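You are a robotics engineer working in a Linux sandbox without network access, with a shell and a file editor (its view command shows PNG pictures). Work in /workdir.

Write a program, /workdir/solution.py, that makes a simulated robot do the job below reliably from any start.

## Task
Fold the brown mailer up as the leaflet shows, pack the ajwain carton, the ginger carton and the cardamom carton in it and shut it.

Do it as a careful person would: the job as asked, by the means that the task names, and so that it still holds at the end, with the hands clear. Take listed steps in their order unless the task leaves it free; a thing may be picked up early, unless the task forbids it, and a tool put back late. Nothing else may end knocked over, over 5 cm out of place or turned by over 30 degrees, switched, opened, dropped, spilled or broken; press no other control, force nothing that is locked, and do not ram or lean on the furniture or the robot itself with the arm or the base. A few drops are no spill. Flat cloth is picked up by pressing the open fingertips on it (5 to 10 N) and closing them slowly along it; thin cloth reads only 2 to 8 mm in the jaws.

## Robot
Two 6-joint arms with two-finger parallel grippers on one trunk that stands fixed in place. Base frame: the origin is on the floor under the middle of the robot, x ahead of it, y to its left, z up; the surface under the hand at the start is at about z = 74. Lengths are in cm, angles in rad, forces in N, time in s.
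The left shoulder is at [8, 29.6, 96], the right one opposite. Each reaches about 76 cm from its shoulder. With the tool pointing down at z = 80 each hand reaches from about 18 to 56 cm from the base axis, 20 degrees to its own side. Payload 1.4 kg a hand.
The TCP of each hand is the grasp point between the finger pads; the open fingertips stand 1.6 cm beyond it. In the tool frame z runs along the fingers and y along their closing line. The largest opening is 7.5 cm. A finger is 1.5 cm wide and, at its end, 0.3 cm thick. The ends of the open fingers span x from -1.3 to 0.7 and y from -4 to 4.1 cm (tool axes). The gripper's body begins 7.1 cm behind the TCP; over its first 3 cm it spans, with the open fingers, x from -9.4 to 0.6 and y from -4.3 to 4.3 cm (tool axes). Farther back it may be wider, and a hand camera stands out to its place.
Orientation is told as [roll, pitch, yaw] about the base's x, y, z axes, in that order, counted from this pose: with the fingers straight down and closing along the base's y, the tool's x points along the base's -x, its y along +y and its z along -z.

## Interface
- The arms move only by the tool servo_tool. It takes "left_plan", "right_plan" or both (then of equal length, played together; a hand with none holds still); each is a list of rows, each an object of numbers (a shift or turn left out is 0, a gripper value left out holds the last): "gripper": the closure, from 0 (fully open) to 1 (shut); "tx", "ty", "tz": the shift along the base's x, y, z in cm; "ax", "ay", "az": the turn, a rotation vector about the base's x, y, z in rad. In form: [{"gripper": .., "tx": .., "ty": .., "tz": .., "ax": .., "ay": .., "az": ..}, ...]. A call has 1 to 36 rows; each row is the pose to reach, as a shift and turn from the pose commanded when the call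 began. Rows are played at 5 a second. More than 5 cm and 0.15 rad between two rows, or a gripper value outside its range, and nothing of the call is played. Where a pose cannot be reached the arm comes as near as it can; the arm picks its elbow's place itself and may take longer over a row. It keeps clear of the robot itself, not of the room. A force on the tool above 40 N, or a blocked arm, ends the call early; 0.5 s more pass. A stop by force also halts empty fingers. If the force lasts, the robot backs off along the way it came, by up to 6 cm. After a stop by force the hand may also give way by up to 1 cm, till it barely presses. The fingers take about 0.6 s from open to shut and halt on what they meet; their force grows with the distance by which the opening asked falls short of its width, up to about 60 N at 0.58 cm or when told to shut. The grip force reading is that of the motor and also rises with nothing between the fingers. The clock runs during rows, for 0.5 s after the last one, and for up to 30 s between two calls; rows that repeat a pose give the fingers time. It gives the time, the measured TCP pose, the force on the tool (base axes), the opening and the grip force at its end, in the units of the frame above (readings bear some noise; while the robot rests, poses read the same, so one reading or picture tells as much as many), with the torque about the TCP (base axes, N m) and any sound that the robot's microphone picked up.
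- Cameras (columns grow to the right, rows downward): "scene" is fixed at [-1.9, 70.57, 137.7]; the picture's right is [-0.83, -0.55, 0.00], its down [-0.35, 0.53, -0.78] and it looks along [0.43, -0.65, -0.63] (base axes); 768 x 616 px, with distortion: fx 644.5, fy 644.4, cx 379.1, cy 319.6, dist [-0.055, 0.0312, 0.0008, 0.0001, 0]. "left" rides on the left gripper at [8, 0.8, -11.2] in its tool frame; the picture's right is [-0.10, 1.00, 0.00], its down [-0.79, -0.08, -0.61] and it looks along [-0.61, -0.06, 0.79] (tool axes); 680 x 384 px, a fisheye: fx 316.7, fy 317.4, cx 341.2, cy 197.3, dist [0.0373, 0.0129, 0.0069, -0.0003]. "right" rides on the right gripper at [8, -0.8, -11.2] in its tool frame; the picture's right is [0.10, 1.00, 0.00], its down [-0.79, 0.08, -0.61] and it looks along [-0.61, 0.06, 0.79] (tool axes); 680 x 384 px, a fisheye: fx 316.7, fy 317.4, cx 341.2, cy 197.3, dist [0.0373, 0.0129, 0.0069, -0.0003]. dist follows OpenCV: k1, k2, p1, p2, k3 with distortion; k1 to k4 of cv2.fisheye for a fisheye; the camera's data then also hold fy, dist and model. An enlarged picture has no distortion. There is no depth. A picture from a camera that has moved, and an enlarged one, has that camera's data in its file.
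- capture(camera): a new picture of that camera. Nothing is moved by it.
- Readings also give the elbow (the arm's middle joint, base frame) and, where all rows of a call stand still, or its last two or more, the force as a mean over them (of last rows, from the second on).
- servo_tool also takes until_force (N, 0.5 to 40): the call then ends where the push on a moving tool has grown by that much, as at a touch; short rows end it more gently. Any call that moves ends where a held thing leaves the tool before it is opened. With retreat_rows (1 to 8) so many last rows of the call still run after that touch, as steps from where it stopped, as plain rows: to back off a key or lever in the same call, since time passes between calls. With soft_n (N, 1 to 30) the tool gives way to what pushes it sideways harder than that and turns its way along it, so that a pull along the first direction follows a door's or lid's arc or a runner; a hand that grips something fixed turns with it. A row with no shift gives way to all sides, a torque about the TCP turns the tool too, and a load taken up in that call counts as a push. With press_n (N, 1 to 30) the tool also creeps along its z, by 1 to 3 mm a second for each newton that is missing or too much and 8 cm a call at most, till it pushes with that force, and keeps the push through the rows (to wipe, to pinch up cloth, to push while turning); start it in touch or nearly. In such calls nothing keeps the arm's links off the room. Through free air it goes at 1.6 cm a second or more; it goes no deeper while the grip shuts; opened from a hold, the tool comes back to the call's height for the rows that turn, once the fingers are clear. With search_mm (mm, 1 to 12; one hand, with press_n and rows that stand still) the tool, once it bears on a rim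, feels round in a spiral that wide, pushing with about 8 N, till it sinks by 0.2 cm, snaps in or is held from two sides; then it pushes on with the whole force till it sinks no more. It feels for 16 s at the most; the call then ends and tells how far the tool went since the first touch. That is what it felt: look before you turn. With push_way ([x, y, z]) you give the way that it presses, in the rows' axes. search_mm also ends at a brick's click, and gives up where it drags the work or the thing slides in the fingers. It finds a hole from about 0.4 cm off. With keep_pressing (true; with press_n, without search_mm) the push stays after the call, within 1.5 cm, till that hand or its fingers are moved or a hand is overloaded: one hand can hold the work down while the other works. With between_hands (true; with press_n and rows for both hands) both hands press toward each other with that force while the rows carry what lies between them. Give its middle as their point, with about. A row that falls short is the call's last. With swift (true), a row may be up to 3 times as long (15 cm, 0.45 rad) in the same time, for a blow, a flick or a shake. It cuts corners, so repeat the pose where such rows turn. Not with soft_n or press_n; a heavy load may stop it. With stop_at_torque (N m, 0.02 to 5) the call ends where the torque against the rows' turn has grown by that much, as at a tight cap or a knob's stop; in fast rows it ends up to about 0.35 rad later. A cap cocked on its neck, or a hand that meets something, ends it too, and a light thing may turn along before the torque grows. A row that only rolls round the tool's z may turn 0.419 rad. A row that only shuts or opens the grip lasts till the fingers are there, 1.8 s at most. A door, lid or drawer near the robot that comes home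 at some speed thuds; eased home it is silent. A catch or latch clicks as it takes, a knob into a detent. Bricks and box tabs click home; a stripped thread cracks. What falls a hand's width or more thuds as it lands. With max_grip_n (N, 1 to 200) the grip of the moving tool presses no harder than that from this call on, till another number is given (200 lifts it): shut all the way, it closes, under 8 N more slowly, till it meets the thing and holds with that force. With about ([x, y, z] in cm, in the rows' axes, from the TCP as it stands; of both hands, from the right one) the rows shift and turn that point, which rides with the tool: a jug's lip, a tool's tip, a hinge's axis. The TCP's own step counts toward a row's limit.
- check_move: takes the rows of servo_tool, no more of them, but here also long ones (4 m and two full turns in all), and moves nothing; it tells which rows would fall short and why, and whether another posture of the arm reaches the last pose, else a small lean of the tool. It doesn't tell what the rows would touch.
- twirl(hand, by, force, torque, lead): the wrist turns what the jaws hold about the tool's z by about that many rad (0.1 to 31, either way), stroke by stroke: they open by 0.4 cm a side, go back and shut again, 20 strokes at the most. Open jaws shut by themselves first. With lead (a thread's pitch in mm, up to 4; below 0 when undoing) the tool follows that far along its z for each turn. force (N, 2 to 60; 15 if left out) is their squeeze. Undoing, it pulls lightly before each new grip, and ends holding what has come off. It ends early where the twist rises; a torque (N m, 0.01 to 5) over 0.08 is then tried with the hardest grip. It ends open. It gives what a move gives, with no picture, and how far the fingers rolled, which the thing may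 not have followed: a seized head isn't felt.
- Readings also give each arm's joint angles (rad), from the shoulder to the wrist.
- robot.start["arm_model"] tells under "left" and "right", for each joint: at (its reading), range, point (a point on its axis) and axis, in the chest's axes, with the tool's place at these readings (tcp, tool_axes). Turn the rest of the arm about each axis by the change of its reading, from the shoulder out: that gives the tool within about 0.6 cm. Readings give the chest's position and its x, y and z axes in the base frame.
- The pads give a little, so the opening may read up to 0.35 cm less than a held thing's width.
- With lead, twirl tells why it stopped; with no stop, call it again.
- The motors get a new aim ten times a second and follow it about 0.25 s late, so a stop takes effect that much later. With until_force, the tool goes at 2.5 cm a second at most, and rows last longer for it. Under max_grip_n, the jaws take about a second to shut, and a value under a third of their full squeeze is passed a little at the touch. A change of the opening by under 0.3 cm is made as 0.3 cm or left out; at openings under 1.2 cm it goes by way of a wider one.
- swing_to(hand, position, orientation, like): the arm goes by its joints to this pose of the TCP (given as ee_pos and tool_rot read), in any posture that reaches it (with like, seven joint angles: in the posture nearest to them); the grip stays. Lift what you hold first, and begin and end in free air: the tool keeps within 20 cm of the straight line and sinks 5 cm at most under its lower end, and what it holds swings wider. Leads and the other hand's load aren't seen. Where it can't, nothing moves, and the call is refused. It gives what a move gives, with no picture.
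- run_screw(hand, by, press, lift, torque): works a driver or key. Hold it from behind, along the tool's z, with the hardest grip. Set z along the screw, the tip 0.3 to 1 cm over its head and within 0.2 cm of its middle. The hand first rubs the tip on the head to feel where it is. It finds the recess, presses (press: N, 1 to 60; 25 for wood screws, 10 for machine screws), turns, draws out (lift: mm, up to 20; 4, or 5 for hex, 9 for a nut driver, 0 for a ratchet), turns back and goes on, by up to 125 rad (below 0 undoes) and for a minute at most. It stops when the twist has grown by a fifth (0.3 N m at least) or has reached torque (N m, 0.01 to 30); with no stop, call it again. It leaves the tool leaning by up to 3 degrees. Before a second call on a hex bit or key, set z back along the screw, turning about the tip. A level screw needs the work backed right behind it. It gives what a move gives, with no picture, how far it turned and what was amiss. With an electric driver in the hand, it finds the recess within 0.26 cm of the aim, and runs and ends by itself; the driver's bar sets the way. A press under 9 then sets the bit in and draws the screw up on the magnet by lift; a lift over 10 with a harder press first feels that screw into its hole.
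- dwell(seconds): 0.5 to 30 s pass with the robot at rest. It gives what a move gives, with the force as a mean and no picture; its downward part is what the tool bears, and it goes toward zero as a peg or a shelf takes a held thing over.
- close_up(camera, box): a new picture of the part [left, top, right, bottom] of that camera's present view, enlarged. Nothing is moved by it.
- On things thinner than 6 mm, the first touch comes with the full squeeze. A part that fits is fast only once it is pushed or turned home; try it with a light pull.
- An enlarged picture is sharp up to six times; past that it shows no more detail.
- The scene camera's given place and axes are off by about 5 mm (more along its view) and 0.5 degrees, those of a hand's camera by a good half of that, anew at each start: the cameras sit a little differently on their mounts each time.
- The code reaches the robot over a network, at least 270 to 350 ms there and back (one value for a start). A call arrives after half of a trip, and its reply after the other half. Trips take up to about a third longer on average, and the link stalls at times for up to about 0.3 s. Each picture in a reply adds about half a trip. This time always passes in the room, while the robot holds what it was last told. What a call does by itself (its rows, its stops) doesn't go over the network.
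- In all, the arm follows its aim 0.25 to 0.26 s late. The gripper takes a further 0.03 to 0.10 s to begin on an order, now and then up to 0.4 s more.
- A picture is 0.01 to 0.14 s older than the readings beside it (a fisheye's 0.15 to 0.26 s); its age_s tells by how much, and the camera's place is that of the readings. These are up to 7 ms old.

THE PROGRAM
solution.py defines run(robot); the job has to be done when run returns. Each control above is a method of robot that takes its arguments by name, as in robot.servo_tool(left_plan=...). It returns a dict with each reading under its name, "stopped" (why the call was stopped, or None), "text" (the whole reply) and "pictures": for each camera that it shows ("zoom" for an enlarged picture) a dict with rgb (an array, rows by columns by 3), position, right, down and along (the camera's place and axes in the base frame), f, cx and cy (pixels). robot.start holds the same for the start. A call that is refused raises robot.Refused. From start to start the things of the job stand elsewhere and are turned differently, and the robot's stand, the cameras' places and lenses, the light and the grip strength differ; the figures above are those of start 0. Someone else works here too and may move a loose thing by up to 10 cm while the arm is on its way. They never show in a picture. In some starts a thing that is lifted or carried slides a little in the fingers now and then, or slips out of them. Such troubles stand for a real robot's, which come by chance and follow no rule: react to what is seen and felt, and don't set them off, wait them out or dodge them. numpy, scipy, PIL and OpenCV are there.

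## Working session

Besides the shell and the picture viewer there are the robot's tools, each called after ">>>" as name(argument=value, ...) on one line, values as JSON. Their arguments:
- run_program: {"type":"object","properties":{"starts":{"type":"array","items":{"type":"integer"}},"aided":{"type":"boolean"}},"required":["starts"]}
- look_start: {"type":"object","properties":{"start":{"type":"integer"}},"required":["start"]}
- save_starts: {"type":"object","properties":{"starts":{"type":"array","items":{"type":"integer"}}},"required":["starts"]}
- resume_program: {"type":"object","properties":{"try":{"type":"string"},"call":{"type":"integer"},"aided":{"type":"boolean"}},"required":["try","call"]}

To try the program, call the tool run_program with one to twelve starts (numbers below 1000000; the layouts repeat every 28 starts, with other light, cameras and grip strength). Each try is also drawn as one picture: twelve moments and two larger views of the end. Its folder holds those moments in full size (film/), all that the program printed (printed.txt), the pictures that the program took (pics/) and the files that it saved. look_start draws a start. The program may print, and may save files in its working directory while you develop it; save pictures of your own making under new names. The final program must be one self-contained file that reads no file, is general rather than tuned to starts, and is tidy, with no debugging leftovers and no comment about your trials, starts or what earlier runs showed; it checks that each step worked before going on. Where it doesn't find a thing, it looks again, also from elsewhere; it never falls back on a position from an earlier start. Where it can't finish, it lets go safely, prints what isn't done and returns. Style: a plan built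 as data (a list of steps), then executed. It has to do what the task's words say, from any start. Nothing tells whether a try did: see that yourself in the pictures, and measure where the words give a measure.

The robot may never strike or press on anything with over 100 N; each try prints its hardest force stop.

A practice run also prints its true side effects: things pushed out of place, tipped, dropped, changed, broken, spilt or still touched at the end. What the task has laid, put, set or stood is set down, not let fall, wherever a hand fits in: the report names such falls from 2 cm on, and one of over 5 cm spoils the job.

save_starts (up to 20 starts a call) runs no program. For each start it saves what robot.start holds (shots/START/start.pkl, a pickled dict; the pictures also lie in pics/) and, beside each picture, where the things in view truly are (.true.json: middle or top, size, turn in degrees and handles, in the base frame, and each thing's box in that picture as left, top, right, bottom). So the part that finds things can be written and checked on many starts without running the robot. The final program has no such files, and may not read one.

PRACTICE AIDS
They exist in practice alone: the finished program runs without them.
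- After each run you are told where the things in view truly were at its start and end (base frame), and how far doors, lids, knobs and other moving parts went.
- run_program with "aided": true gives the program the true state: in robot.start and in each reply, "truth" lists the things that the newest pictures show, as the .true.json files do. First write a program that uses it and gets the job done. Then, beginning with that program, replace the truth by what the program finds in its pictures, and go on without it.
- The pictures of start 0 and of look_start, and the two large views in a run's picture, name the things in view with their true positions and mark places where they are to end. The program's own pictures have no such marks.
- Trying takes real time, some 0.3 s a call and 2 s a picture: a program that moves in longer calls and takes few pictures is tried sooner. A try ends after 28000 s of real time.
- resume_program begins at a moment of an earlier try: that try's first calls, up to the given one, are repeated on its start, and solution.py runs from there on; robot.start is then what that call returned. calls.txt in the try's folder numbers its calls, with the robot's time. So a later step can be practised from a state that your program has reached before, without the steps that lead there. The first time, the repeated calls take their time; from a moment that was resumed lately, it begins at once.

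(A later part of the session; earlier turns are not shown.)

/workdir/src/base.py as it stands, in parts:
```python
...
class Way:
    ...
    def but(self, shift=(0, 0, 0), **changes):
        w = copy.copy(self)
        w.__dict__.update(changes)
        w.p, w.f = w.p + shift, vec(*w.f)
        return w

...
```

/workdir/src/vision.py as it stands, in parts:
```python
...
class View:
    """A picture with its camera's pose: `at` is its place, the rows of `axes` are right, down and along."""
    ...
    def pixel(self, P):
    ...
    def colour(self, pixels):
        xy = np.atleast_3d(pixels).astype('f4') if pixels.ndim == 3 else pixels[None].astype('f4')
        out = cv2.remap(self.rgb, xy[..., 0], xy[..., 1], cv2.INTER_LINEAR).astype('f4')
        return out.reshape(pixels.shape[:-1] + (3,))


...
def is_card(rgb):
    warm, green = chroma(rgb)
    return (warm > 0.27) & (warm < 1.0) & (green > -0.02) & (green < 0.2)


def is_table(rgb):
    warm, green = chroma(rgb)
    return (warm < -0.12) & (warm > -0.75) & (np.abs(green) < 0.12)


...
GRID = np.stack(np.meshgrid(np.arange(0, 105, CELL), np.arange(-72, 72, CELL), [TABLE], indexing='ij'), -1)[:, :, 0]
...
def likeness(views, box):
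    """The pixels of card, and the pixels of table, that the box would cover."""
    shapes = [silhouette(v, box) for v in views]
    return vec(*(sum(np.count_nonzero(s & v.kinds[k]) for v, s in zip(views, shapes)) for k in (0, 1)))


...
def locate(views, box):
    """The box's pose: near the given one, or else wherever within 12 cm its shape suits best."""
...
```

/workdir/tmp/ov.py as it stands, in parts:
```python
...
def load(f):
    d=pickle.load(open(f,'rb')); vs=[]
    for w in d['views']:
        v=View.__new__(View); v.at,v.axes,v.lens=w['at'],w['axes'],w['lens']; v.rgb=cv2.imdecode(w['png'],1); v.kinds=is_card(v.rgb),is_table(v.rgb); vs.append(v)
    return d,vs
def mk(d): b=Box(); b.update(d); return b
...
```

```bash
cd /workdir && cat src/model.py src/vision.py src/main.py src/head.txt
```

```text
# ---- The mailer: panels in the flat blank (u along the box, v toward the lid, cm) ----
CARD = 0.3
def both(half): return half + [(-u, v) for u, v in half[::-1]]
def blank():
    """name: (parent, a point of the crease, the way from the crease into the panel, outline)"""
    P = {'base': (None, None, None, both([(9.84, -5.65), (9.84, 5.65)])),
         'front': ('base', (0, -5.65), (0, -1), both([(0, -11.9), (.7, -12.2), (1, -12.9), (9.49, -12.9), (9.49, -5.65)])),
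         'back': ('base', (0, 5.65), (0, 1), both([(9.49, 5.65), (9.49, 12.96)])),
         'lid': ('back', (0, 12.96), (0, 1), both([(8.72, 12.96), (8.72, 23.91)])),
         'tuck': ('lid', (0, 23.91), (0, 1), both([(8.4, 23.91), (8.4, 28.5), (8.1, 29.5), (7.4, 30.2), (6.4, 30.5)]))}
    ear = [(9.49, 5.95), (14.45, 5.95), (14.8, 6.3), (14.8, 11.15), (12.3, 12.55), (9.49, 12.75)]
    for s, side in ((-1, 'left'), (1, 'right')):
        for name, parent, at, outline in (
                ('front ear', 'front', 9.49, [(u, -v) for u, v in ear]),
                ('back ear', 'back', 9.49, ear),
                ('outer', 'base', 9.84, [(9.84, -5.75), (17.14, -5.75), (17.14, 5.75), (9.84, 5.75)]),
                ('top', side + ' outer', 17.14, [(17.14, -5.3), (17.82, -5.3), (17.82, 5.3), (17.14, 5.3)]),
                ('inner', side + ' top', 17.82, [(17.82, -5.3), (24.85, -5.1), (24.85, 5.1), (17.82, 5.3)]),
                ('wing', 'lid', 8.72, [(8.72, 13.15), (10.5, 13.5), (12.2, 14.4), (13.8, 15.85), (15.2, 17.85), (15.2, 20.9), (8.72, 23.2)])):
            P[side + ' ' + name] = (parent, (s * at, 0), (s, 0), [(s * u, v) for u, v in outline])
    return P
PANELS = blank()

def fold(angles):
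    """Each panel's turn and shift from the flat blank, for crease angles in degrees."""
    T = {}
    for name, (parent, at, way, _) in PANELS.items():
        if parent is None:
            T[name] = np.eye(3), np.zeros(3)
            continue
        Q, c = turn(vec(way[1], -way[0], 0) * np.radians(angles.get(name, 0))), vec(*at, CARD / 2)
        R, t = T[parent]
        T[name] = R @ Q, t + R @ (c - Q @ c)
    return T

def inside(poly, pts):
    poly = np.asarray(poly); a, b = poly[:, None], np.roll(poly, -1, 0)[:, None]
    x, y = pts[:, 0], pts[:, 1]
    cut = (a[..., 1] > y) != (b[..., 1] > y)
    at = a[..., 0] + (y - a[..., 1]) * (b[..., 0] - a[..., 0]) / (b[..., 1] - a[..., 1] + 1e-12)
    return (cut & (x < at)).sum(0) % 2 == 1

def rim(poly, gap):
    """Points along an outline, and the outward normals there."""
    poly = np.asarray(poly, float); nxt = np.roll(poly, -1, 0)
    way = np.sign(np.sum(poly[:, 0] * nxt[:, 1] - poly[:, 1] * nxt[:, 0]))
    P, N = [], []
    for a, b in zip(poly, nxt):
        if norm(b - a) < 1e-6: continue
        n, d = max(1, round(norm(b - a) / gap)), unit(b - a)
        P += [a + (b - a) * (i + .5) / n for i in range(n)]; N += [(way * d[1], -way * d[0])] * n
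    return np.array(P), np.array(N)


NAMES = list(PANELS)


class RIM:
    """Points along the outlines of all panels."""
    parts = [rim(outline, 0.7) for *_, outline in PANELS.values()]
    panel = np.concatenate([[i] * len(p) for i, (p, _) in enumerate(parts)])
    point, normal = (np.pad(np.vstack(a), ((0, 0), (0, 1))) for a in zip(*parts))


class Box(dict):
    """The mailer's state: x, y and yaw of its base, and each crease's angle."""
    def __init__(self, x=0, y=0, yaw=0):
        super().__init__(dict.fromkeys(NAMES[1:], 0.0), x=x, y=y, yaw=yaw)

    def changed(self, by):
        box = copy.copy(self)
        for k, d in by.items(): box[k] += d
        return box

    def but(self, values): return self.changed({k: v - self[k] for k, v in values.items()})

    @property
    def origin(self): return vec(self['x'], self['y'], TABLE)

    def panels(self):
        R = spin(self['yaw'])
        turns, shifts = map(np.array, zip(*fold(self).values()))
        return R @ turns, shifts @ R.T + self.origin

    def point(self, name, u, v, w=CARD / 2):
        R, t = (a[NAMES.index(name)] for a in self.panels())
        return R @ vec(u, v, w) + t

    def depth(self, eye, P, but=None):
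        """How far each ray from the eye through P goes till it meets a panel."""
        rays = (P - eye) / norm(P - eye, axis=1)[:, None]
        out = np.full(len(P), np.inf)
        for i, (R, t) in enumerate(zip(*self.panels())):
            e, d = (eye - t) @ R, rays @ R
            far = (CARD / 2 - e[2]) / (d[:, 2] + 1e-12)
            hit = (far > 0) & inside(PANELS[NAMES[i]][3], e[:2] + d[:, :2] * far[:, None])
            out = np.where(hit & (but != i), np.minimum(out, far), out)
        return out


# ---- Seeing ----
class View:
    """A picture with its camera's pose: `at` is its place, the rows of `axes` are right, down and along."""
    def __init__(self, picture, arm=None):
        self.lens = {k: picture.get(k) for k in ('f', 'fy', 'cx', 'cy', 'dist', 'model')}
        self.rgb = np.asarray(picture['rgb'])
        self.kinds = is_card(self.rgb), is_table(self.rgb)
        self.at, self.axes = vec(*picture['position']), np.array([picture[k] for k in ('right', 'down', 'along')], float)
        if arm:
            p, R = arm.reading
            self.hand, self.q, self.seat = arm.name, arm.q, ((self.at - p) @ R, self.axes @ R)
            self.at, self.axes = self.placed(arm.pose(), arm.mount)

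    def placed(self, pose, mount):
        p, R = pose
        return p + R @ (self.seat[0] + mount[:3]), self.seat[1] @ (R @ turn(mount[3:])).T

    def moved(self, x):
        v = copy.copy(self)
        v.at, v.axes = self.at + x[:3], self.axes @ turn(x[3:]).T
        return v

    def pixel(self, P):
        x, y, z = np.moveaxis((P - self.at) @ self.axes.T, -1, 0)
        c = self.lens
        if c['model'] == 'fisheye':
            r = np.hypot(x, y) + 1e-9
            t = np.arctan2(r, z)
            g = t * np.polyval([*c['dist'][3::-1], 1], t * t) / r
        else:
            z = np.maximum(z, 0.8 * np.hypot(x, y) + 1e-9)
            g = np.polyval([c['dist'][1], c['dist'][0], 1], (x * x + y * y) / z ** 2) / z
        return np.stack([x * g * c['f'] + c['cx'], y * g * (c['fy'] or c['f']) + c['cy']], -1)

    def colour(self, pixels):
        xy = np.atleast_3d(pixels).astype('f4') if pixels.ndim == 3 else pixels[None].astype('f4')
        out = cv2.remap(self.rgb, xy[..., 0], xy[..., 1], cv2.INTER_LINEAR).astype('f4')
        return out.reshape(pixels.shape[:-1] + (3,))


def chroma(rgb):
    """Red over blue, and green over the two, in logarithms."""
    r, g, b = np.moveaxis(np.log(rgb + 4.0), -1, 0)
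    return r - b, g - (r + b) / 2


def is_card(rgb):
    warm, green = chroma(rgb)
    return (warm > 0.27) & (warm < 1.0) & (green > -0.02) & (green < 0.2)


def is_table(rgb):
    warm, green = chroma(rgb)
    return (warm < -0.12) & (warm > -0.75) & (np.abs(green) < 0.12)


CELL = 0.5
GRID = np.stack(np.meshgrid(np.arange(0, 105, CELL), np.arange(-72, 72, CELL), [TABLE], indexing='ij'), -1)[:, :, 0]


def spot_blank(views):
    """The best match of the flat blank's shape with the table as seen from above: a Box, and its score."""
    seen = 0
    for v in views:
        rgb = v.colour(v.pixel(GRID))
        seen = seen + (is_card(rgb) * 1.0 - is_table(rgb)).astype('f4')
    seen, best, half = np.clip(seen, -1, 1), (-np.inf, None), 72
    for yaw in range(0, 360, 4):
        shape = np.zeros((2 * half + 1,) * 2, 'u1')
        for *_, outline in PANELS.values():
            cv2.fillPoly(shape, [np.rint((np.array(outline) @ spin(yaw)[:2, :2].T)[:, ::-1] / CELL + half).astype('i4')], 1)
        kernel = 2.0 * shape - cv2.dilate(shape, np.ones((15, 15)))
        score = cv2.filter2D(seen, -1, kernel.astype('f4'), borderType=cv2.BORDER_CONSTANT)[:140] / np.abs(kernel).sum()
        i = np.unravel_index(score.argmax(), score.shape)
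        if score[i] > best[0]: best = score[i], Box(*GRID[i][:2], wrap(yaw))
    return best[::-1]


class Outline:
    """The edges of the mailer that a view shows: points on its panels, and their normals in the picture."""
    def __init__(self, view, box):
        T = box.panels()
        R, t = T[0][RIM.panel], T[1][RIM.panel]
        to_world = lambda local: np.einsum('nij,nj->ni', R, local) + t
        eye = np.einsum('nji,nj->ni', R, view.at - t) - RIM.point
        local = RIM.point + np.outer(((eye * RIM.normal).sum(1) > 0) != (eye[:, 2] > 0), UP * CARD)
        P = to_world(local)
        at = view.pixel(P)
        along = view.pixel(to_world(local + np.cross(UP, RIM.normal) * 0.1)) - at
        normal = along[:, ::-1] * (1, -1) / (norm(along, axis=1)[:, None] + 1e-9)
        middle = RIM.point + UP * CARD / 2 - RIM.normal * 0.15
        sign = np.sign(((at - view.pixel(to_world(middle))) * normal).sum(1))[:, None]
        out = np.cross(P - view.at, np.einsum('nij,nj->ni', R, np.cross(UP, RIM.normal)))
        out *= (np.sign((out * (P - to_world(middle))).sum(1)) / (norm(out, axis=1) + 1e-9))[:, None]
        gap = box.depth(view.at, P + out * 0.5) - norm(P - view.at, axis=1)
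        shown = box.depth(view.at, P, RIM.panel) > norm(P - view.at, axis=1) - 0.1
        keep = shown & (gap > 2.0) & (at > 4).all(1) & (at < vec(*view.rgb.shape[1::-1]) - 5).all(1)
        self.view, self.panel, self.local = view, RIM.panel[keep], local[keep]
        self.at, self.normal, self.free = at[keep], (normal * sign)[keep], np.isinf(gap[keep])

    def search(self, reach):
        """Looks along each normal for the step from card to table."""
        if not len(self.at):
            self.found, self.target = np.zeros(0, bool), self.at
            return
        t = np.arange(-reach - 3, reach + 3.01, 0.5)
        rgb = self.view.colour(self.at[:, None] + self.normal[:, None] * t[:, None])
        warm, t = rgb[..., 0] - rgb[..., 2], t[6:-6]
        step = np.maximum(warm[:, 5:-7] - warm[:, 7:-5], 0) * is_card(rgb[:, :-12]) * is_table(rgb[:, 12:])
        liked = step * np.exp(-(t / reach) ** 2) * self.free[:, None]
        step = step * (np.abs(t - t[liked.argmax(1), None]) <= 1.5) + 1e-9
        self.found = liked.max(1) > 2
        self.target = self.at + self.normal * ((step @ t) / step.sum(1))[:, None]

    def misses(self, T, shift):
        i = self.found
        P = np.einsum('nij,nj->ni', T[0][self.panel[i]], self.local[i]) + T[1][self.panel[i]]
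        return ((self.view_0.moved(shift).pixel(P) - self.target[i]) * self.normal[i]).sum(1)


def fit(views, box, loose, play=(0.15, 0.005), reaches=(12, 8, 5, 3)):
    """Fits the box's values named in loose, {name: how far it may be off}, to the edges in the views.
    Each camera may give by play (cm, rad). Returns the box, the cameras' shifts, the edges and the solution."""
    names, n = list(loose), len(loose)
    scale = np.r_[list(loose.values()), np.tile(np.repeat(play, 3), len(views))]
    x = np.zeros(len(scale))
    split = lambda x: (box.changed(dict(zip(names, x[:n] * scale[:n]))), (x * scale)[n:].reshape(-1, 6))
    for reach in reaches:
        now, shifts = split(x)
        edges = [Outline(v.moved(s), now) for v, s in zip(views, shifts)]
        for e, v in zip(edges, views):
            e.view_0 = v
            e.search(reach)

        def misses(x):
            now, shifts = split(x)
            T = now.panels()
            m = np.concatenate([e.misses(T, s) for e, s in zip(edges, shifts)])
            soft = 0.3 + reach / 6
            return np.r_[np.sign(m) * np.sqrt(np.log1p((m / soft) ** 2)), x]
        solution = least_squares(misses, x, max_nfev=8, diff_step=None)
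        x = solution.x
    return *split(x), edges, solution


def silhouette(view, box):
    """The mailer's shape in the picture."""
    T = box.panels()
    P = np.einsum('nij,nj->ni', T[0][RIM.panel], RIM.point + RIM.normal * 0.05 + UP * CARD / 2) + T[1][RIM.panel]
    pixels, shape = np.rint(view.pixel(P) * 8).astype('i4'), np.zeros(view.rgb.shape[:2], 'u1')
    for i in range(len(NAMES)): cv2.fillPoly(shape, [pixels[RIM.panel == i]], 1, shift=3)
    return shape.view(bool)


def likeness(views, box):
    """The pixels of card, and the pixels of table, that the box would cover."""
    shapes = [silhouette(v, box) for v in views]
    return vec(*(sum(np.count_nonzero(s & v.kinds[k]) for v, s in zip(views, shapes)) for k in (0, 1)))


def likeliest(views, boxes):
    return max(boxes, key=lambda box: likeness(views, box) @ (1, -1))


def locate(views, box):
    """The box's pose: near the given one, or else wherever within 12 cm its shape suits best."""
    refine = lambda guess: fit(views, guess, dict(x=2, y=2, yaw=5), reaches=(20, 12, 6))[0]
    box = refine(box)
    card, table = likeness(views, box)
    if table < 0.03 * card: return box
    far = box
    for step, count, swing in ((4, 3, (0,)), (2, 1, (-30, -20, -10, 0, 10, 20, 30)), (1, 1, (-5, 0, 5))):
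        shifts = step * np.arange(-count, count + 1)
        far = likeliest(views, [far.changed(dict(x=x, y=y, yaw=a)) for x in shifts for y in shifts for a in swing])
    return likeliest(views, [box, refine(far)])


def bends(box, name, sweep):
    """The ways that a crease might stand: anyhow, or near its angle. A side may be straight, curled, or stand in the box."""
    if not sweep: return [{name: box[name] + d} for d in (-16, -12, -8, -4, -2, 2, 4, 8, 12, 16)]
    if not name.endswith('outer'): return [{name: a} for a in range(-75 * name.endswith(('ear', 'lid', 'wing')), 125, 5)]
    shapes = [(a, 2, 2) for a in range(0, 70, 5)] + [(a, *curl) for a in range(20, 75, 5) for curl in ((24, 2), (45, 5), (45, 66))] + [(90, 70, 110)]
    return [{name.replace('outer', part): a for part, a in zip(('outer', 'top', 'inner'), shape)} for shape in shapes]


def assess(views, box, changed):
    """The box as the views show it. The creases named may stand anyhow; those bent before may have given a little."""
    fixed = [name for hand in HANDS if box[f'{hand} outer'] > 80 for name in NAMES
             if name.startswith(hand) and 'wing' not in name or name in ('front', 'back') and box[f'{hand} top'] > 85]
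    free = [name for name in NAMES[1:] if name in changed or box[name] and name not in fixed and not name.endswith(('top', 'inner', 'lid', 'tuck'))]
    box, guess = locate(views, box), box
    for first in (True, False):
        for name in sorted(free, key=lambda name: first and not name.endswith('ear')):
            options = [box] + [box.but(bend) for bend in bends(box, name, first and name in changed)]
            box = max(options, key=lambda b: likeness(views, b) @ (1, -1) - 4 * abs(b[name] - guess[name]) - 100 * (b != box))
        box = fit(views, box, {**dict.fromkeys(free, 3), 'x': 1, 'y': 1, 'yaw': 2}, reaches=(8, 5, 3))[0]
    return box


# ---- The cartons: length, width, height, the way their colour lies in chroma, and from where on it is not the table's or card's ----
CARTONS = {'ajwain': (8.5, 5.0, 1.7, (1, 0), 1.05), 'ginger': (8.0, 4.8, 1.7, (-1, 0), 0.1), 'cardamom': (7.5, 4.5, 1.6, (0, 2.5), 0.25)}
LABEL = 0.87, 0.44           # share of a carton's top that its pale label takes


def find_carton(view, name, z=TABLE):
    """The x, y and yaw of a carton whose bottom is at height z, or None."""
    length, width, height, hue, least = CARTONS[name]
    colour = lambda P: view.colour(view.pixel(P + UP * (z + height - TABLE)))
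    table = np.median(chroma(view.rgb[view.kinds[1]]), 1) if view.kinds[1].sum() > 500 else vec(-0.4, 0.03)
    rgb = colour(GRID)
    tint = np.stack(chroma(rgb), -1)
    score = np.clip((tint - table) @ hue - least, 0, 0.3) * (tint[..., 1] > -0.04) * (rgb.max(2) > 25)
    density = cv2.blur(score, (11, 11))
    a, b = length * LABEL[0] / 2, width * LABEL[1] / 2
    points, normals = rim([(a, b), (-a, b), (-a, -b), (a, -b)], 0.4)
    ends = normals[:, 0] != 0
    ring = lambda at, yaw, out: at + np.exp(1j * np.radians(yaw)) * ((points + out * normals) @ (1, 1j))
    patch = np.stack(np.meshgrid(*[np.arange(-9, 9.01, 0.1)] * 2, [0.0]), -1)[:, :, 0]
    for _ in range(4):
        i = np.unravel_index(density.argmax(), density.shape)
        if density[i] < 0.01: break
        density[norm(GRID - GRID[i], axis=2) < 6] = 0
        near = cv2.GaussianBlur(colour(GRID[i] + patch), (0, 0), 0.7)
        pale = np.log(near.min(2) + 8)
        pick = lambda image, w: cv2.remap(image, *[(10 * np.atleast_2d(c) + 90).astype('f4') for c in (w.real, w.imag)], cv2.INTER_LINEAR)
        steps = lambda at, yaw: pick(pale, ring(at, yaw, -0.17)) - pick(pale, ring(at, yaw, 0.17))
        at, yaw = 0j, 0.0
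        for span, count, swing, turns in ((3.3, 23, 90, 37), (0.4, 9, 6, 9), (0.1, 9, 1.5, 9)):
            x, y, t = (g.reshape(-1, 1) for g in np.meshgrid(*[np.linspace(-span, span, count)] * 2, np.linspace(-swing, swing, turns)))
            best = np.tanh(steps(at + x + 1j * y, yaw + t) / (0.1 if span > 1 else 0.5)).sum(1).argmax()
            at, yaw = at + x[best, 0] + 1j * y[best, 0], yaw + t[best, 0]
        sharp = steps(at, yaw)[0] > 0.03
        border, label = (np.median(chroma(pick(near, ring(at, yaw, out)[~ends])[0]), 1) for out in (0.8, -0.25))
        hues = {other: (border - label) @ size[3] for other, size in CARTONS.items()}
        if sharp.mean() > 0.85 and sharp[ends].mean() > 0.6 and hues[name] > 0.15 and hues[name] == max(hues.values()):
            return vec(GRID[i][0] + at.real, GRID[i][1] + at.imag, wrap(yaw, 180))


def run(robot):
    job = Folder(robot)
    for i, step in enumerate(PLAN):
        try:
            carry_out(job, step)
        except Trouble as why:
            print(f'Stopped, because {why}. Not done:', '; '.join(left.words for left in PLAN[i:]))
            return
    print('The mailer is folded, packed and shut.')
"""Folds the mailer, packs the three cartons in it and shuts it.

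A model of the mailer's panels is fitted to the hand cameras' pictures. It gives the mailer's pose and the angle of each
crease, and on the flat blank it also calibrates the arms. PLAN, at the end, lists the steps; each is checked by a new look.
"""
```

```bash
cd /workdir && cat tmp/ed.py tmp/ev.py tmp/t2.py; cat sm.sh st.sh; cat dry.py; ls runs | tail -20
```

```text
def edit(p,*pairs):
    p='/workdir/src/'+p+'.py'; s=open(p).read()
    for a,b in pairs:
        assert s.count(a)==1,(a,s.count(a)); s=s.replace(a,b)
    open(p,'w').write(s)
# ev.py key runs.. : re-assess saved looks whose expected has key
import sys,glob; sys.path.insert(0,'tmp')
from ov import *
import ov
key=sys.argv[1]
for f in sorted(f for r in sys.argv[2:] for f in glob.glob(f'runs/{r}*/look*.pkl')):
    d=pickle.load(open(f,'rb'))
    if not d['true'] or not any(re.fullmatch(key,k) for k in d['expected']): continue
    d,vs=load(f); b=assess(vs,mk(d['box']).but(d['expected']),list(d['expected']))
    print(f[5:-4].replace('_start',':').replace('/look',' '),' '.join(f"{''.join(w[0] for w in k.split())}{b[k]:.0f}/{d['true'][k]:.0f}" for k in d['expected']),flush=True)
import sys,glob; sys.path.insert(0,'tmp')
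from ov import *
for f in sorted(f for r in sys.argv[1:] for f in glob.glob(f'runs/{r}*/look*.pkl')):
    d=pickle.load(open(f,'rb'))
    if 'lid' not in d['expected'] or 'tuck' not in d['expected'] or d['expected']['lid']>0: continue
    d,vs=load(f); e=dict(d['expected'],**{'left wing':93,'right wing':93}); b=assess(vs,mk(d['box']).but(e),list(e))
    s=lambda k,a:int(likeness(vs,b.but({k:a}))@(1,-1)-likeness(vs,b)@(1,-1))
    print(f[5:-4].replace('_start',':').replace('/look',' '),' '.join(f"{''.join(w[0] for w in k.split())}{b[k]:.0f}/{d['true'][k]:.0f}" for k in e),[s(k,a) for k in('left wing','right wing') for a in (25,60,93)],flush=True)
#!/bin/bash
# sm.sh nruns : troubles and last step of the last runs
cd /workdir; for d in $(ls -d runs/* | sort -V | tail -${1:-1}); do echo "== $(basename $d) $(grep '^\[' $d/log.txt | tail -1 | cut -c1-70) $(grep -c DONE $d/log.txt)"; awk '/^\[[0-9]+\]/{n=$1} /^(TROUBLE|FAIL|Trace|  File|[A-Za-z]*Error)|thud/{print " ",n,$0}' $d/log.txt | cut -c1-${2:-130}; cat $d/printed.txt 2>/dev/null | cut -c1-150 | head -5; done; date
#!/bin/bash
# st.sh run from to [width]
cd /workdir; d=$(ls -d runs/*$1* | tail -1); cat $d/log.txt | awk -v s=$2 -v e=$3 '/^\[[0-9]+\]/{n=substr($1,2)+0} n>=s && n<=e' | cut -c1-${4:-170}
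#!/usr/bin/env python3
"""Runs the built solution.py against a perfect robot with no world: finds reach errors. dry.py [starts]"""
import pickle, sys, os, json, glob, numpy as np
src=open('/workdir/solution.py').read(); os.makedirs('/tmp/dry',exist_ok=True); os.chdir('/tmp/dry')
for start in sys.argv[1:] or ['23']:
  g={'__name__':'s'}; exec(compile(src,'solution.py','exec'),g); globals().update({k:g[k] for k in ('vec','Box','HULL','STAND','CARTONS')})
  st=pickle.load(open(f'/workdir/shots/{start}/start.pkl','rb'))
  T={t['name']:t for f in glob.glob(f'/workdir/shots/{start}/pics/*.true.json') for t in json.load(open(f))['things']}
  class R:
    class Refused(Exception): pass
    start=dict(st,text='')
    def __getattr__(s,n): return lambda **k: dict(text='',stopped=None,pictures=st['pictures'])
  worst={}; step=['']; rowsn=[0]; notes=[]
  def play(self,rows,options):
    self.clicks+=1; rowsn[0]+=max(map(len,rows.values()))*.2+.85
    for h,part in rows.items():
        a=self.arm[h]
        for row in part:
            q=row[2]; m=np.abs(q-a.true.limits.T).min(0); j=int(m.argmin()); w=row[1]
            if m[j]<worst.get((step[0],h),(0.03,))[0]: worst[step[0],h]=(round(float(m[j]),2),j+1,np.round(w.p))
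            if min(q[2],row[3][2])<worst.get((step[0],h,'elbow'),(float(os.environ.get('ELB',0.6)),))[0]: worst[step[0],h,'elbow']=(round(float(min(q[2],row[3][2])),2),np.round(w.p))
            H=HULL.copy(); H[:,1]=np.where(np.abs(H[:,1])>6,np.sign(H[:,1])*(w.gap/2+2.85),H[:,1])
            c=(np.abs(H@w.R.T+w.tcp)-STAND).max(1).min()
            if c<worst.get((step[0],h,'stand'),(-0.5,))[0]: worst[step[0],h,'stand']=(round(float(c),1),np.round(w.p))
        a.sent,a.aim,a.goal,a.loaded,a.lag=part[-1]; a.q=a.goal; a.width=max(a.aim.gap,0.3); a.felt=25
  def log(*a):
    if a and str(a[0]).startswith('['): step[0]=a[0].split(']')[0][1:]
    if a and a[0] in('FAIL','TROUBLE'):
        print(start,step[0],*a)
        if os.environ.get('TB'): import traceback; traceback.print_exc(); tb=sys.exc_info()[2]
        while os.environ.get('TB') and tb.tb_next: tb=tb.tb_next
        if os.environ.get('TB'): L=tb.tb_frame.f_locals; print(L.get('goal'),L.get('miss'),L['w'].R,L['self'].true.limits.T)
  J=g['Folder']; g['Bot'].play=play; g['log']=log; g['FAILS']=0
  for n in('trace','peek','snap','report_carton'): g[n]=lambda *a,**k:None
  def survey(s):
    s.park(); m=T['brown mailer']; s.box=Box(*m['centre'][:2],m['yaw']); s.cartons.update({n:vec(*T[n+' carton']['centre'][:2],T[n+' carton']['yaw']) for n in CARTONS}); job[0]=s
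  job=[None]
  def look(s,e=()): job[0]=s; s.bot.move({h:[s.post(h)] for h in g['HANDS']}); s.box=s.box.but(dict(e))
  def squeeze(s,h,w,f,width): s.go(h,w,hold=4); s.arm[h].width=width; return True
  def draw(s,h,n,f=J.draw_in): notes.append('draw '+n); f(s,h,n)
  def put(s,h,n,w,r,f=J.put): notes.append(f'{n[:3]}{np.round(w.p[:2]).astype(int)}') if abs(w.p[1])>20 else 0; f(s,h,n,w,r)
  g['PLAN'][0]=g['Step']('s',survey); packs=[]; J.packed=lambda s,n: packs.append(n) or [{"a":5.8,"g":-5.8,"c":0}[n[0]]]*(packs.count(n)>1); J.look=look; J.squeeze=squeeze; J.in_jaws=lambda *a:None; J.draw_in=draw; J.put=put
  g['find_carton']=lambda v,n,z=0: job[0].cartons[n].copy()
  g['run'](R())
  print(start,'last',step[0],f'{rowsn[0]:.0f}s',*notes,*[f'\n    {k} {v}' for k,v in worst.items()])
100_start21
101_start29
101_start31
101_start32
101_start34
101_start36
101_start37
101_start41
101_start44
101_start47
101_start54
102_start41
103_start32
103_start34
103_start36
103_start41
103_start58
103_start63
103_start76
103_start78
```

```bash
cd /workdir && cat tmp/ov.py; ls shots | wc -l; cat > tmp/t4.py <<'E'
# share of card-coloured pixels outside the hull of the table
import sys,glob; sys.path.insert(0,'tmp')
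from ov import *
for d0 in sorted(glob.glob('runs/10[13]_*')):
    o=[]
    for f in sorted(glob.glob(d0+'/look*.pkl'))[-1:]+sorted(glob.glob(d0+'/look*.pkl'))[10:11]:
        d,vs=load(f)
        for v in vs:
            t=cv2.erode(v.kinds[1].astype('u1'),np.ones((9,9)))
            h=cv2.fillConvexPoly(np.zeros_like(t),cv2.convexHull(cv2.findNonZero(t)),1)
            off=h==0
            o.append(f'{v.kinds[0][off].mean():.2f}')
        o.append('|')
    print(d0[5:],*o)
E
python3 tmp/t4.py
```

```text
# ov.py run look[,look] : overlay of estimate (red) and truth (green)
import sys,pickle,glob
exec(''.join(open(f'/workdir/src/{f}.py').read() for f in('base','model','vision')))
def load(f):
    d=pickle.load(open(f,'rb')); vs=[]
    for w in d['views']:
        v=View.__new__(View); v.at,v.axes,v.lens=w['at'],w['axes'],w['lens']; v.rgb=cv2.imdecode(w['png'],1); v.kinds=is_card(v.rgb),is_table(v.rgb); vs.append(v)
    return d,vs
def mk(d): b=Box(); b.update(d); return b
if __name__=='__main__':
  rows=[]
  for n in sys.argv[2].split(','):
    d,vs=load(glob.glob(f'runs/{sys.argv[1]}*/look{int(n):02d}.pkl')[0]); row=[]
    for v in vs:
        im=(255*(v.rgb[...,::-1]/255.)**0.75).astype('u1').copy()
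        if d['true']:
            c,_=cv2.findContours(silhouette(v,mk(d['true'])).astype('u1'),0,1); cv2.drawContours(im,c,-1,(0,255,0),1)
        row.append(im)
    rows.append(np.hstack(row))
  cv2.imwrite('tmp/a.jpg',np.vstack(rows))
28
101_start29 0.02 0.02 0.04 0.03 | 0.04 0.03 |
101_start31 0.10 0.11 0.08 0.15 | 0.09 0.19 |
101_start32 0.02 0.02 0.05 0.02 | 0.06 0.02 |
101_start34 0.06 0.23 | 0.06 0.22 |
101_start36 0.03 0.08 0.06 0.11 | 0.06 0.12 |
101_start37 0.04 0.03 0.06 0.05 | 0.06 0.04 |
101_start41 0.01 0.06 0.04 0.11 | 0.17 0.12 |
101_start44 0.21 0.08 0.15 0.06 | 0.16 0.06 |
101_start47 0.04 0.08 0.05 0.10 | 0.05 0.11 |
101_start54 0.00 0.04 0.02 0.03 | 0.11 0.11 |
103_start32 0.02 0.01 0.05 0.02 | 0.05 0.06 0.02 |
103_start34 0.10 0.15 0.06 0.21 | 0.05 0.06 0.22 |
103_start36 0.03 0.08 0.06 0.11 | 0.09 0.05 0.12 |
103_start41 0.01 0.06 0.04 0.11 | 0.19 0.17 |
103_start58 0.07 0.03 0.09 0.04 | 0.15 0.18 |
103_start63 0.02 0.06 0.04 0.12 | 0.02 0.04 0.13 |
103_start76 0.04 0.07 0.06 0.11 | 0.09 0.24 |
103_start78 0.22 0.16 0.20 0.17 | 0.22 0.22 0.20 |
```

```bash
cd /workdir && cat > tmp/t5.py <<'E'
import sys,glob; sys.path.insert(0,'tmp')
from ov import *
rows=[]
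for r,i in (('103_start58',-1),('103_start78',-1),('103_start76',10)):
    f=sorted(glob.glob(f'runs/{r}/look*.pkl'))[i]
    d,vs=load(f); row=[]
    for v in vs[-2:]:
        im=v.rgb[...,::-1].copy(); m=im.copy(); m[v.kinds[0]]=(0,0,255); m[v.kinds[1]]=(255,0,0)
        row+= [cv2.resize(im,None,fx=.6,fy=.6),cv2.resize(m,None,fx=.6,fy=.6)]
    rows.append(np.hstack(row))
cv2.imwrite('tmp/a.jpg',np.vstack(rows))
E
python3 tmp/t5.py
```

```text
(no output)
```

View /workdir/tmp/a.jpg

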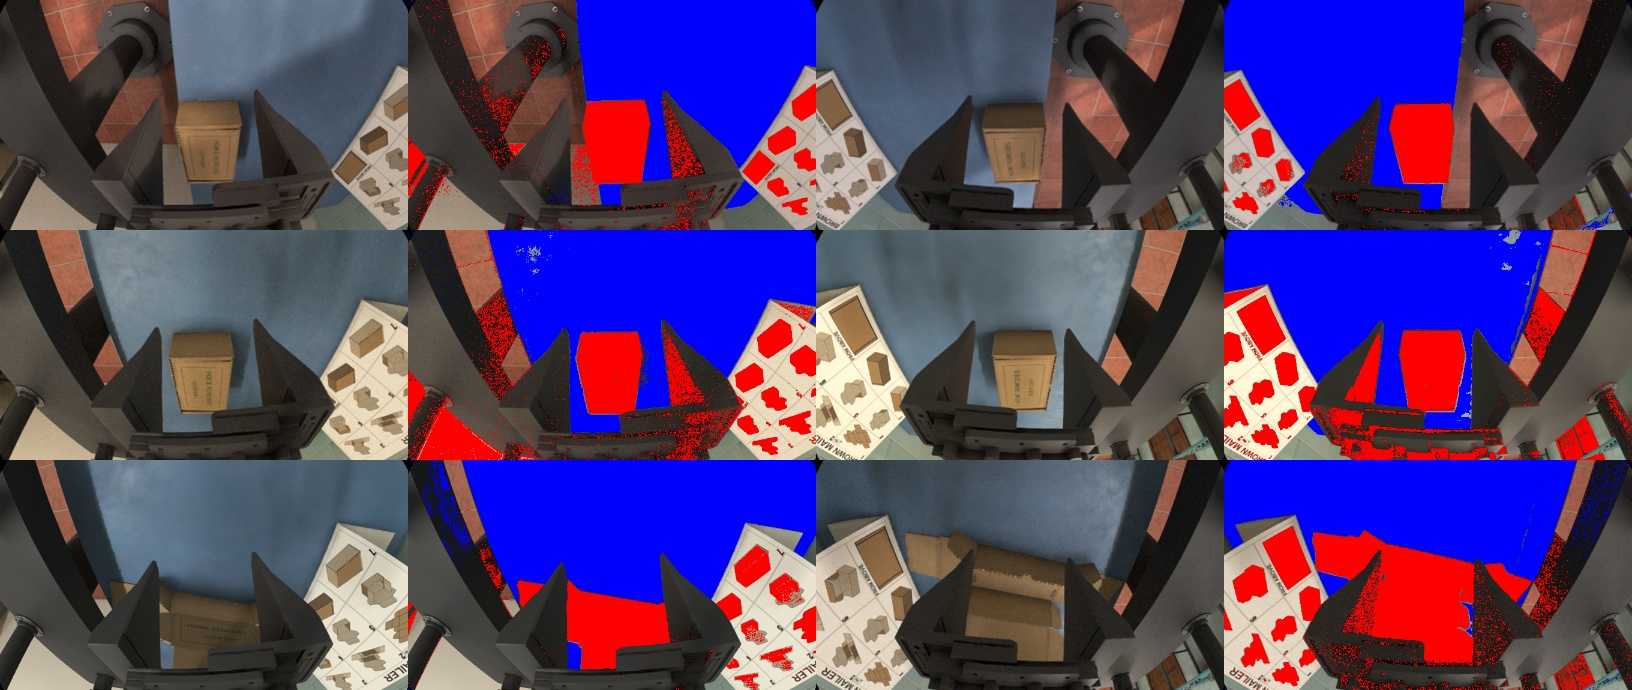

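```bash
cd /workdir && cat > tmp/t6.py <<'E'
import sys,glob; sys.path.insert(0,'tmp')
from ov import *
for d0 in sorted(glob.glob('runs/10[13]_*')):
    f=sorted(glob.glob(d0+'/look*.pkl'))[-1]
    d,vs=load(f)
    if d['expected'].get('lid')!=90: continue
    b=mk(d['box']).but({'lid':90,'tuck':90,'left wing':93,'right wing':93}); b=locate(vs,b); o=[]
    for k in (1,3,5):
        for v in vs: v.kinds=(cv2.morphologyEx(is_card(v.rgb).astype('u1'),cv2.MORPH_OPEN,np.ones((k,k))).view(bool),v.kinds[1])
        s=lambda n,a:int(likeness(vs,b.but({n:a}))@(1,-1)-likeness(vs,b)@(1,-1))
        o.append([max(s('tuck',a) for a in (0,20,40,60)),*[max(s(n,a) for a in (-60,-30,0,25,50)) for n in('left wing','right wing')]])
    print(d0[5:],*o,[round(d['true'][k]) for k in('lid','tuck','left wing','right wing')])
E
python3 tmp/t6.py
cat > tmp/t7.py <<'E'
import sys,glob,json; sys.path.insert(0,'tmp')
from ov import *
for s in range(28):
    st=pickle.load(open(f'shots/{s}/start.pkl','rb')); v=View(st['pictures']['scene'])
    seen=is_table(v.colour(v.pixel(GRID)))
    band=np.abs(GRID[0,:,1])<45
    sh=seen[:,band].mean(1)
    print(s,[float(GRID[np.argmax(sh>t),0,0]) for t in(0.1,0.2,0.3)],end=';  ' if s%3<2 else '\n')
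E
python3 tmp/t7.py
```

```text
101_start29 [-3641, -570, -674] [-3641, -570, -674] [-3641, -570, -674] [92, 88, 90, 89]
101_start31 [-3162, -639, -629] [-3167, -644, -629] [-3170, -647, -629] [92, 88, 91, 89]
101_start32 [-5015, -672, -543] [-5015, -672, -544] [-5015, -673, -545] [91, 88, 91, 90]
101_start37 [-3504, -395, -645] [-3511, -395, -647] [-3516, -395, -647] [91, 88, 90, 89]
101_start41 [-3531, -718, -642] [-3556, -723, -654] [-3562, -726, -667] [92, 88, 91, 89]
101_start44 [-2770, -363, -601] [-2770, -365, -601] [-2770, -368, -601] [91, 88, 91, 90]
101_start47 [-2898, -435, -649] [-2899, -436, -655] [-2903, -436, -662] [91, 88, 89, 89]
101_start54 [-3531, -690, -643] [-3531, -690, -643] [-3531, -690, -643] [91, 88, 92, 90]
103_start32 [-3171, -577, -622] [-3171, -581, -622] [-3171, -589, -622] [91, 88, 89, 91]
103_start34 [-2600, -641, -592] [-2601, -641, -592] [-2606, -641, -592] [92, 88, 89, 90]
103_start36 [-3341, -579, -592] [-3341, -581, -592] [-3341, -581, -592] [91, 88, 90, 90]
103_start41 [-3932, -697, -681] [-3970, -703, -690] [-3978, -703, -698] [91, 88, 91, 91]
103_start58 [1492, -571, -729] [689, -574, -729] [356, -588, -729] [92, 88, 91, 89]
103_start63 [-1045, 2627, -949] [-1051, 2626, -949] [-1053, 2625, -949] [89, 90, -33, 91]
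103_start76 [-3499, -708, -616] [-3529, -708, -616] [-3548, -708, -616] [91, 88, 90, 90]
103_start78 [-3191, -509, -615] [-3221, -511, -619] [-3231, -514, -619] [92, 88, 89, 89]
0 [20.0, 20.5, 20.5];  1 [24.5, 24.5, 25.0];  2 [35.5, 35.5, 36.0]
3 [18.0, 18.5, 18.5];  4 [26.0, 26.0, 26.0];  5 [24.0, 24.0, 24.0]
6 [17.5, 17.5, 18.5];  7 [16.0, 16.0, 16.0];  8 [0.0, 0.0, 0.0]
9 [13.0, 13.5, 26.5];  10 [20.5, 20.5, 21.0];  11 [13.0, 20.0, 20.0]
12 [18.5, 18.5, 18.5];  13 [20.0, 20.0, 23.5];  14 [20.5, 20.5, 20.5]
15 [20.5, 20.5, 20.5];  16 [23.5, 24.0, 24.0];  17 [29.5, 29.5, 29.5]
18 [20.0, 20.5, 30.5];  19 [20.5, 21.0, 21.0];  20 [16.5, 16.5, 16.5]
21 [17.0, 17.0, 17.0];  22 [20.5, 20.5, 20.5];  23 [24.5, 24.5, 24.5]
24 [25.5, 25.5, 25.5];  25 [19.5, 19.5, 19.5];  26 [25.5, 25.5, 25.5]
27 [24.5, 24.5, 24.5];  
```

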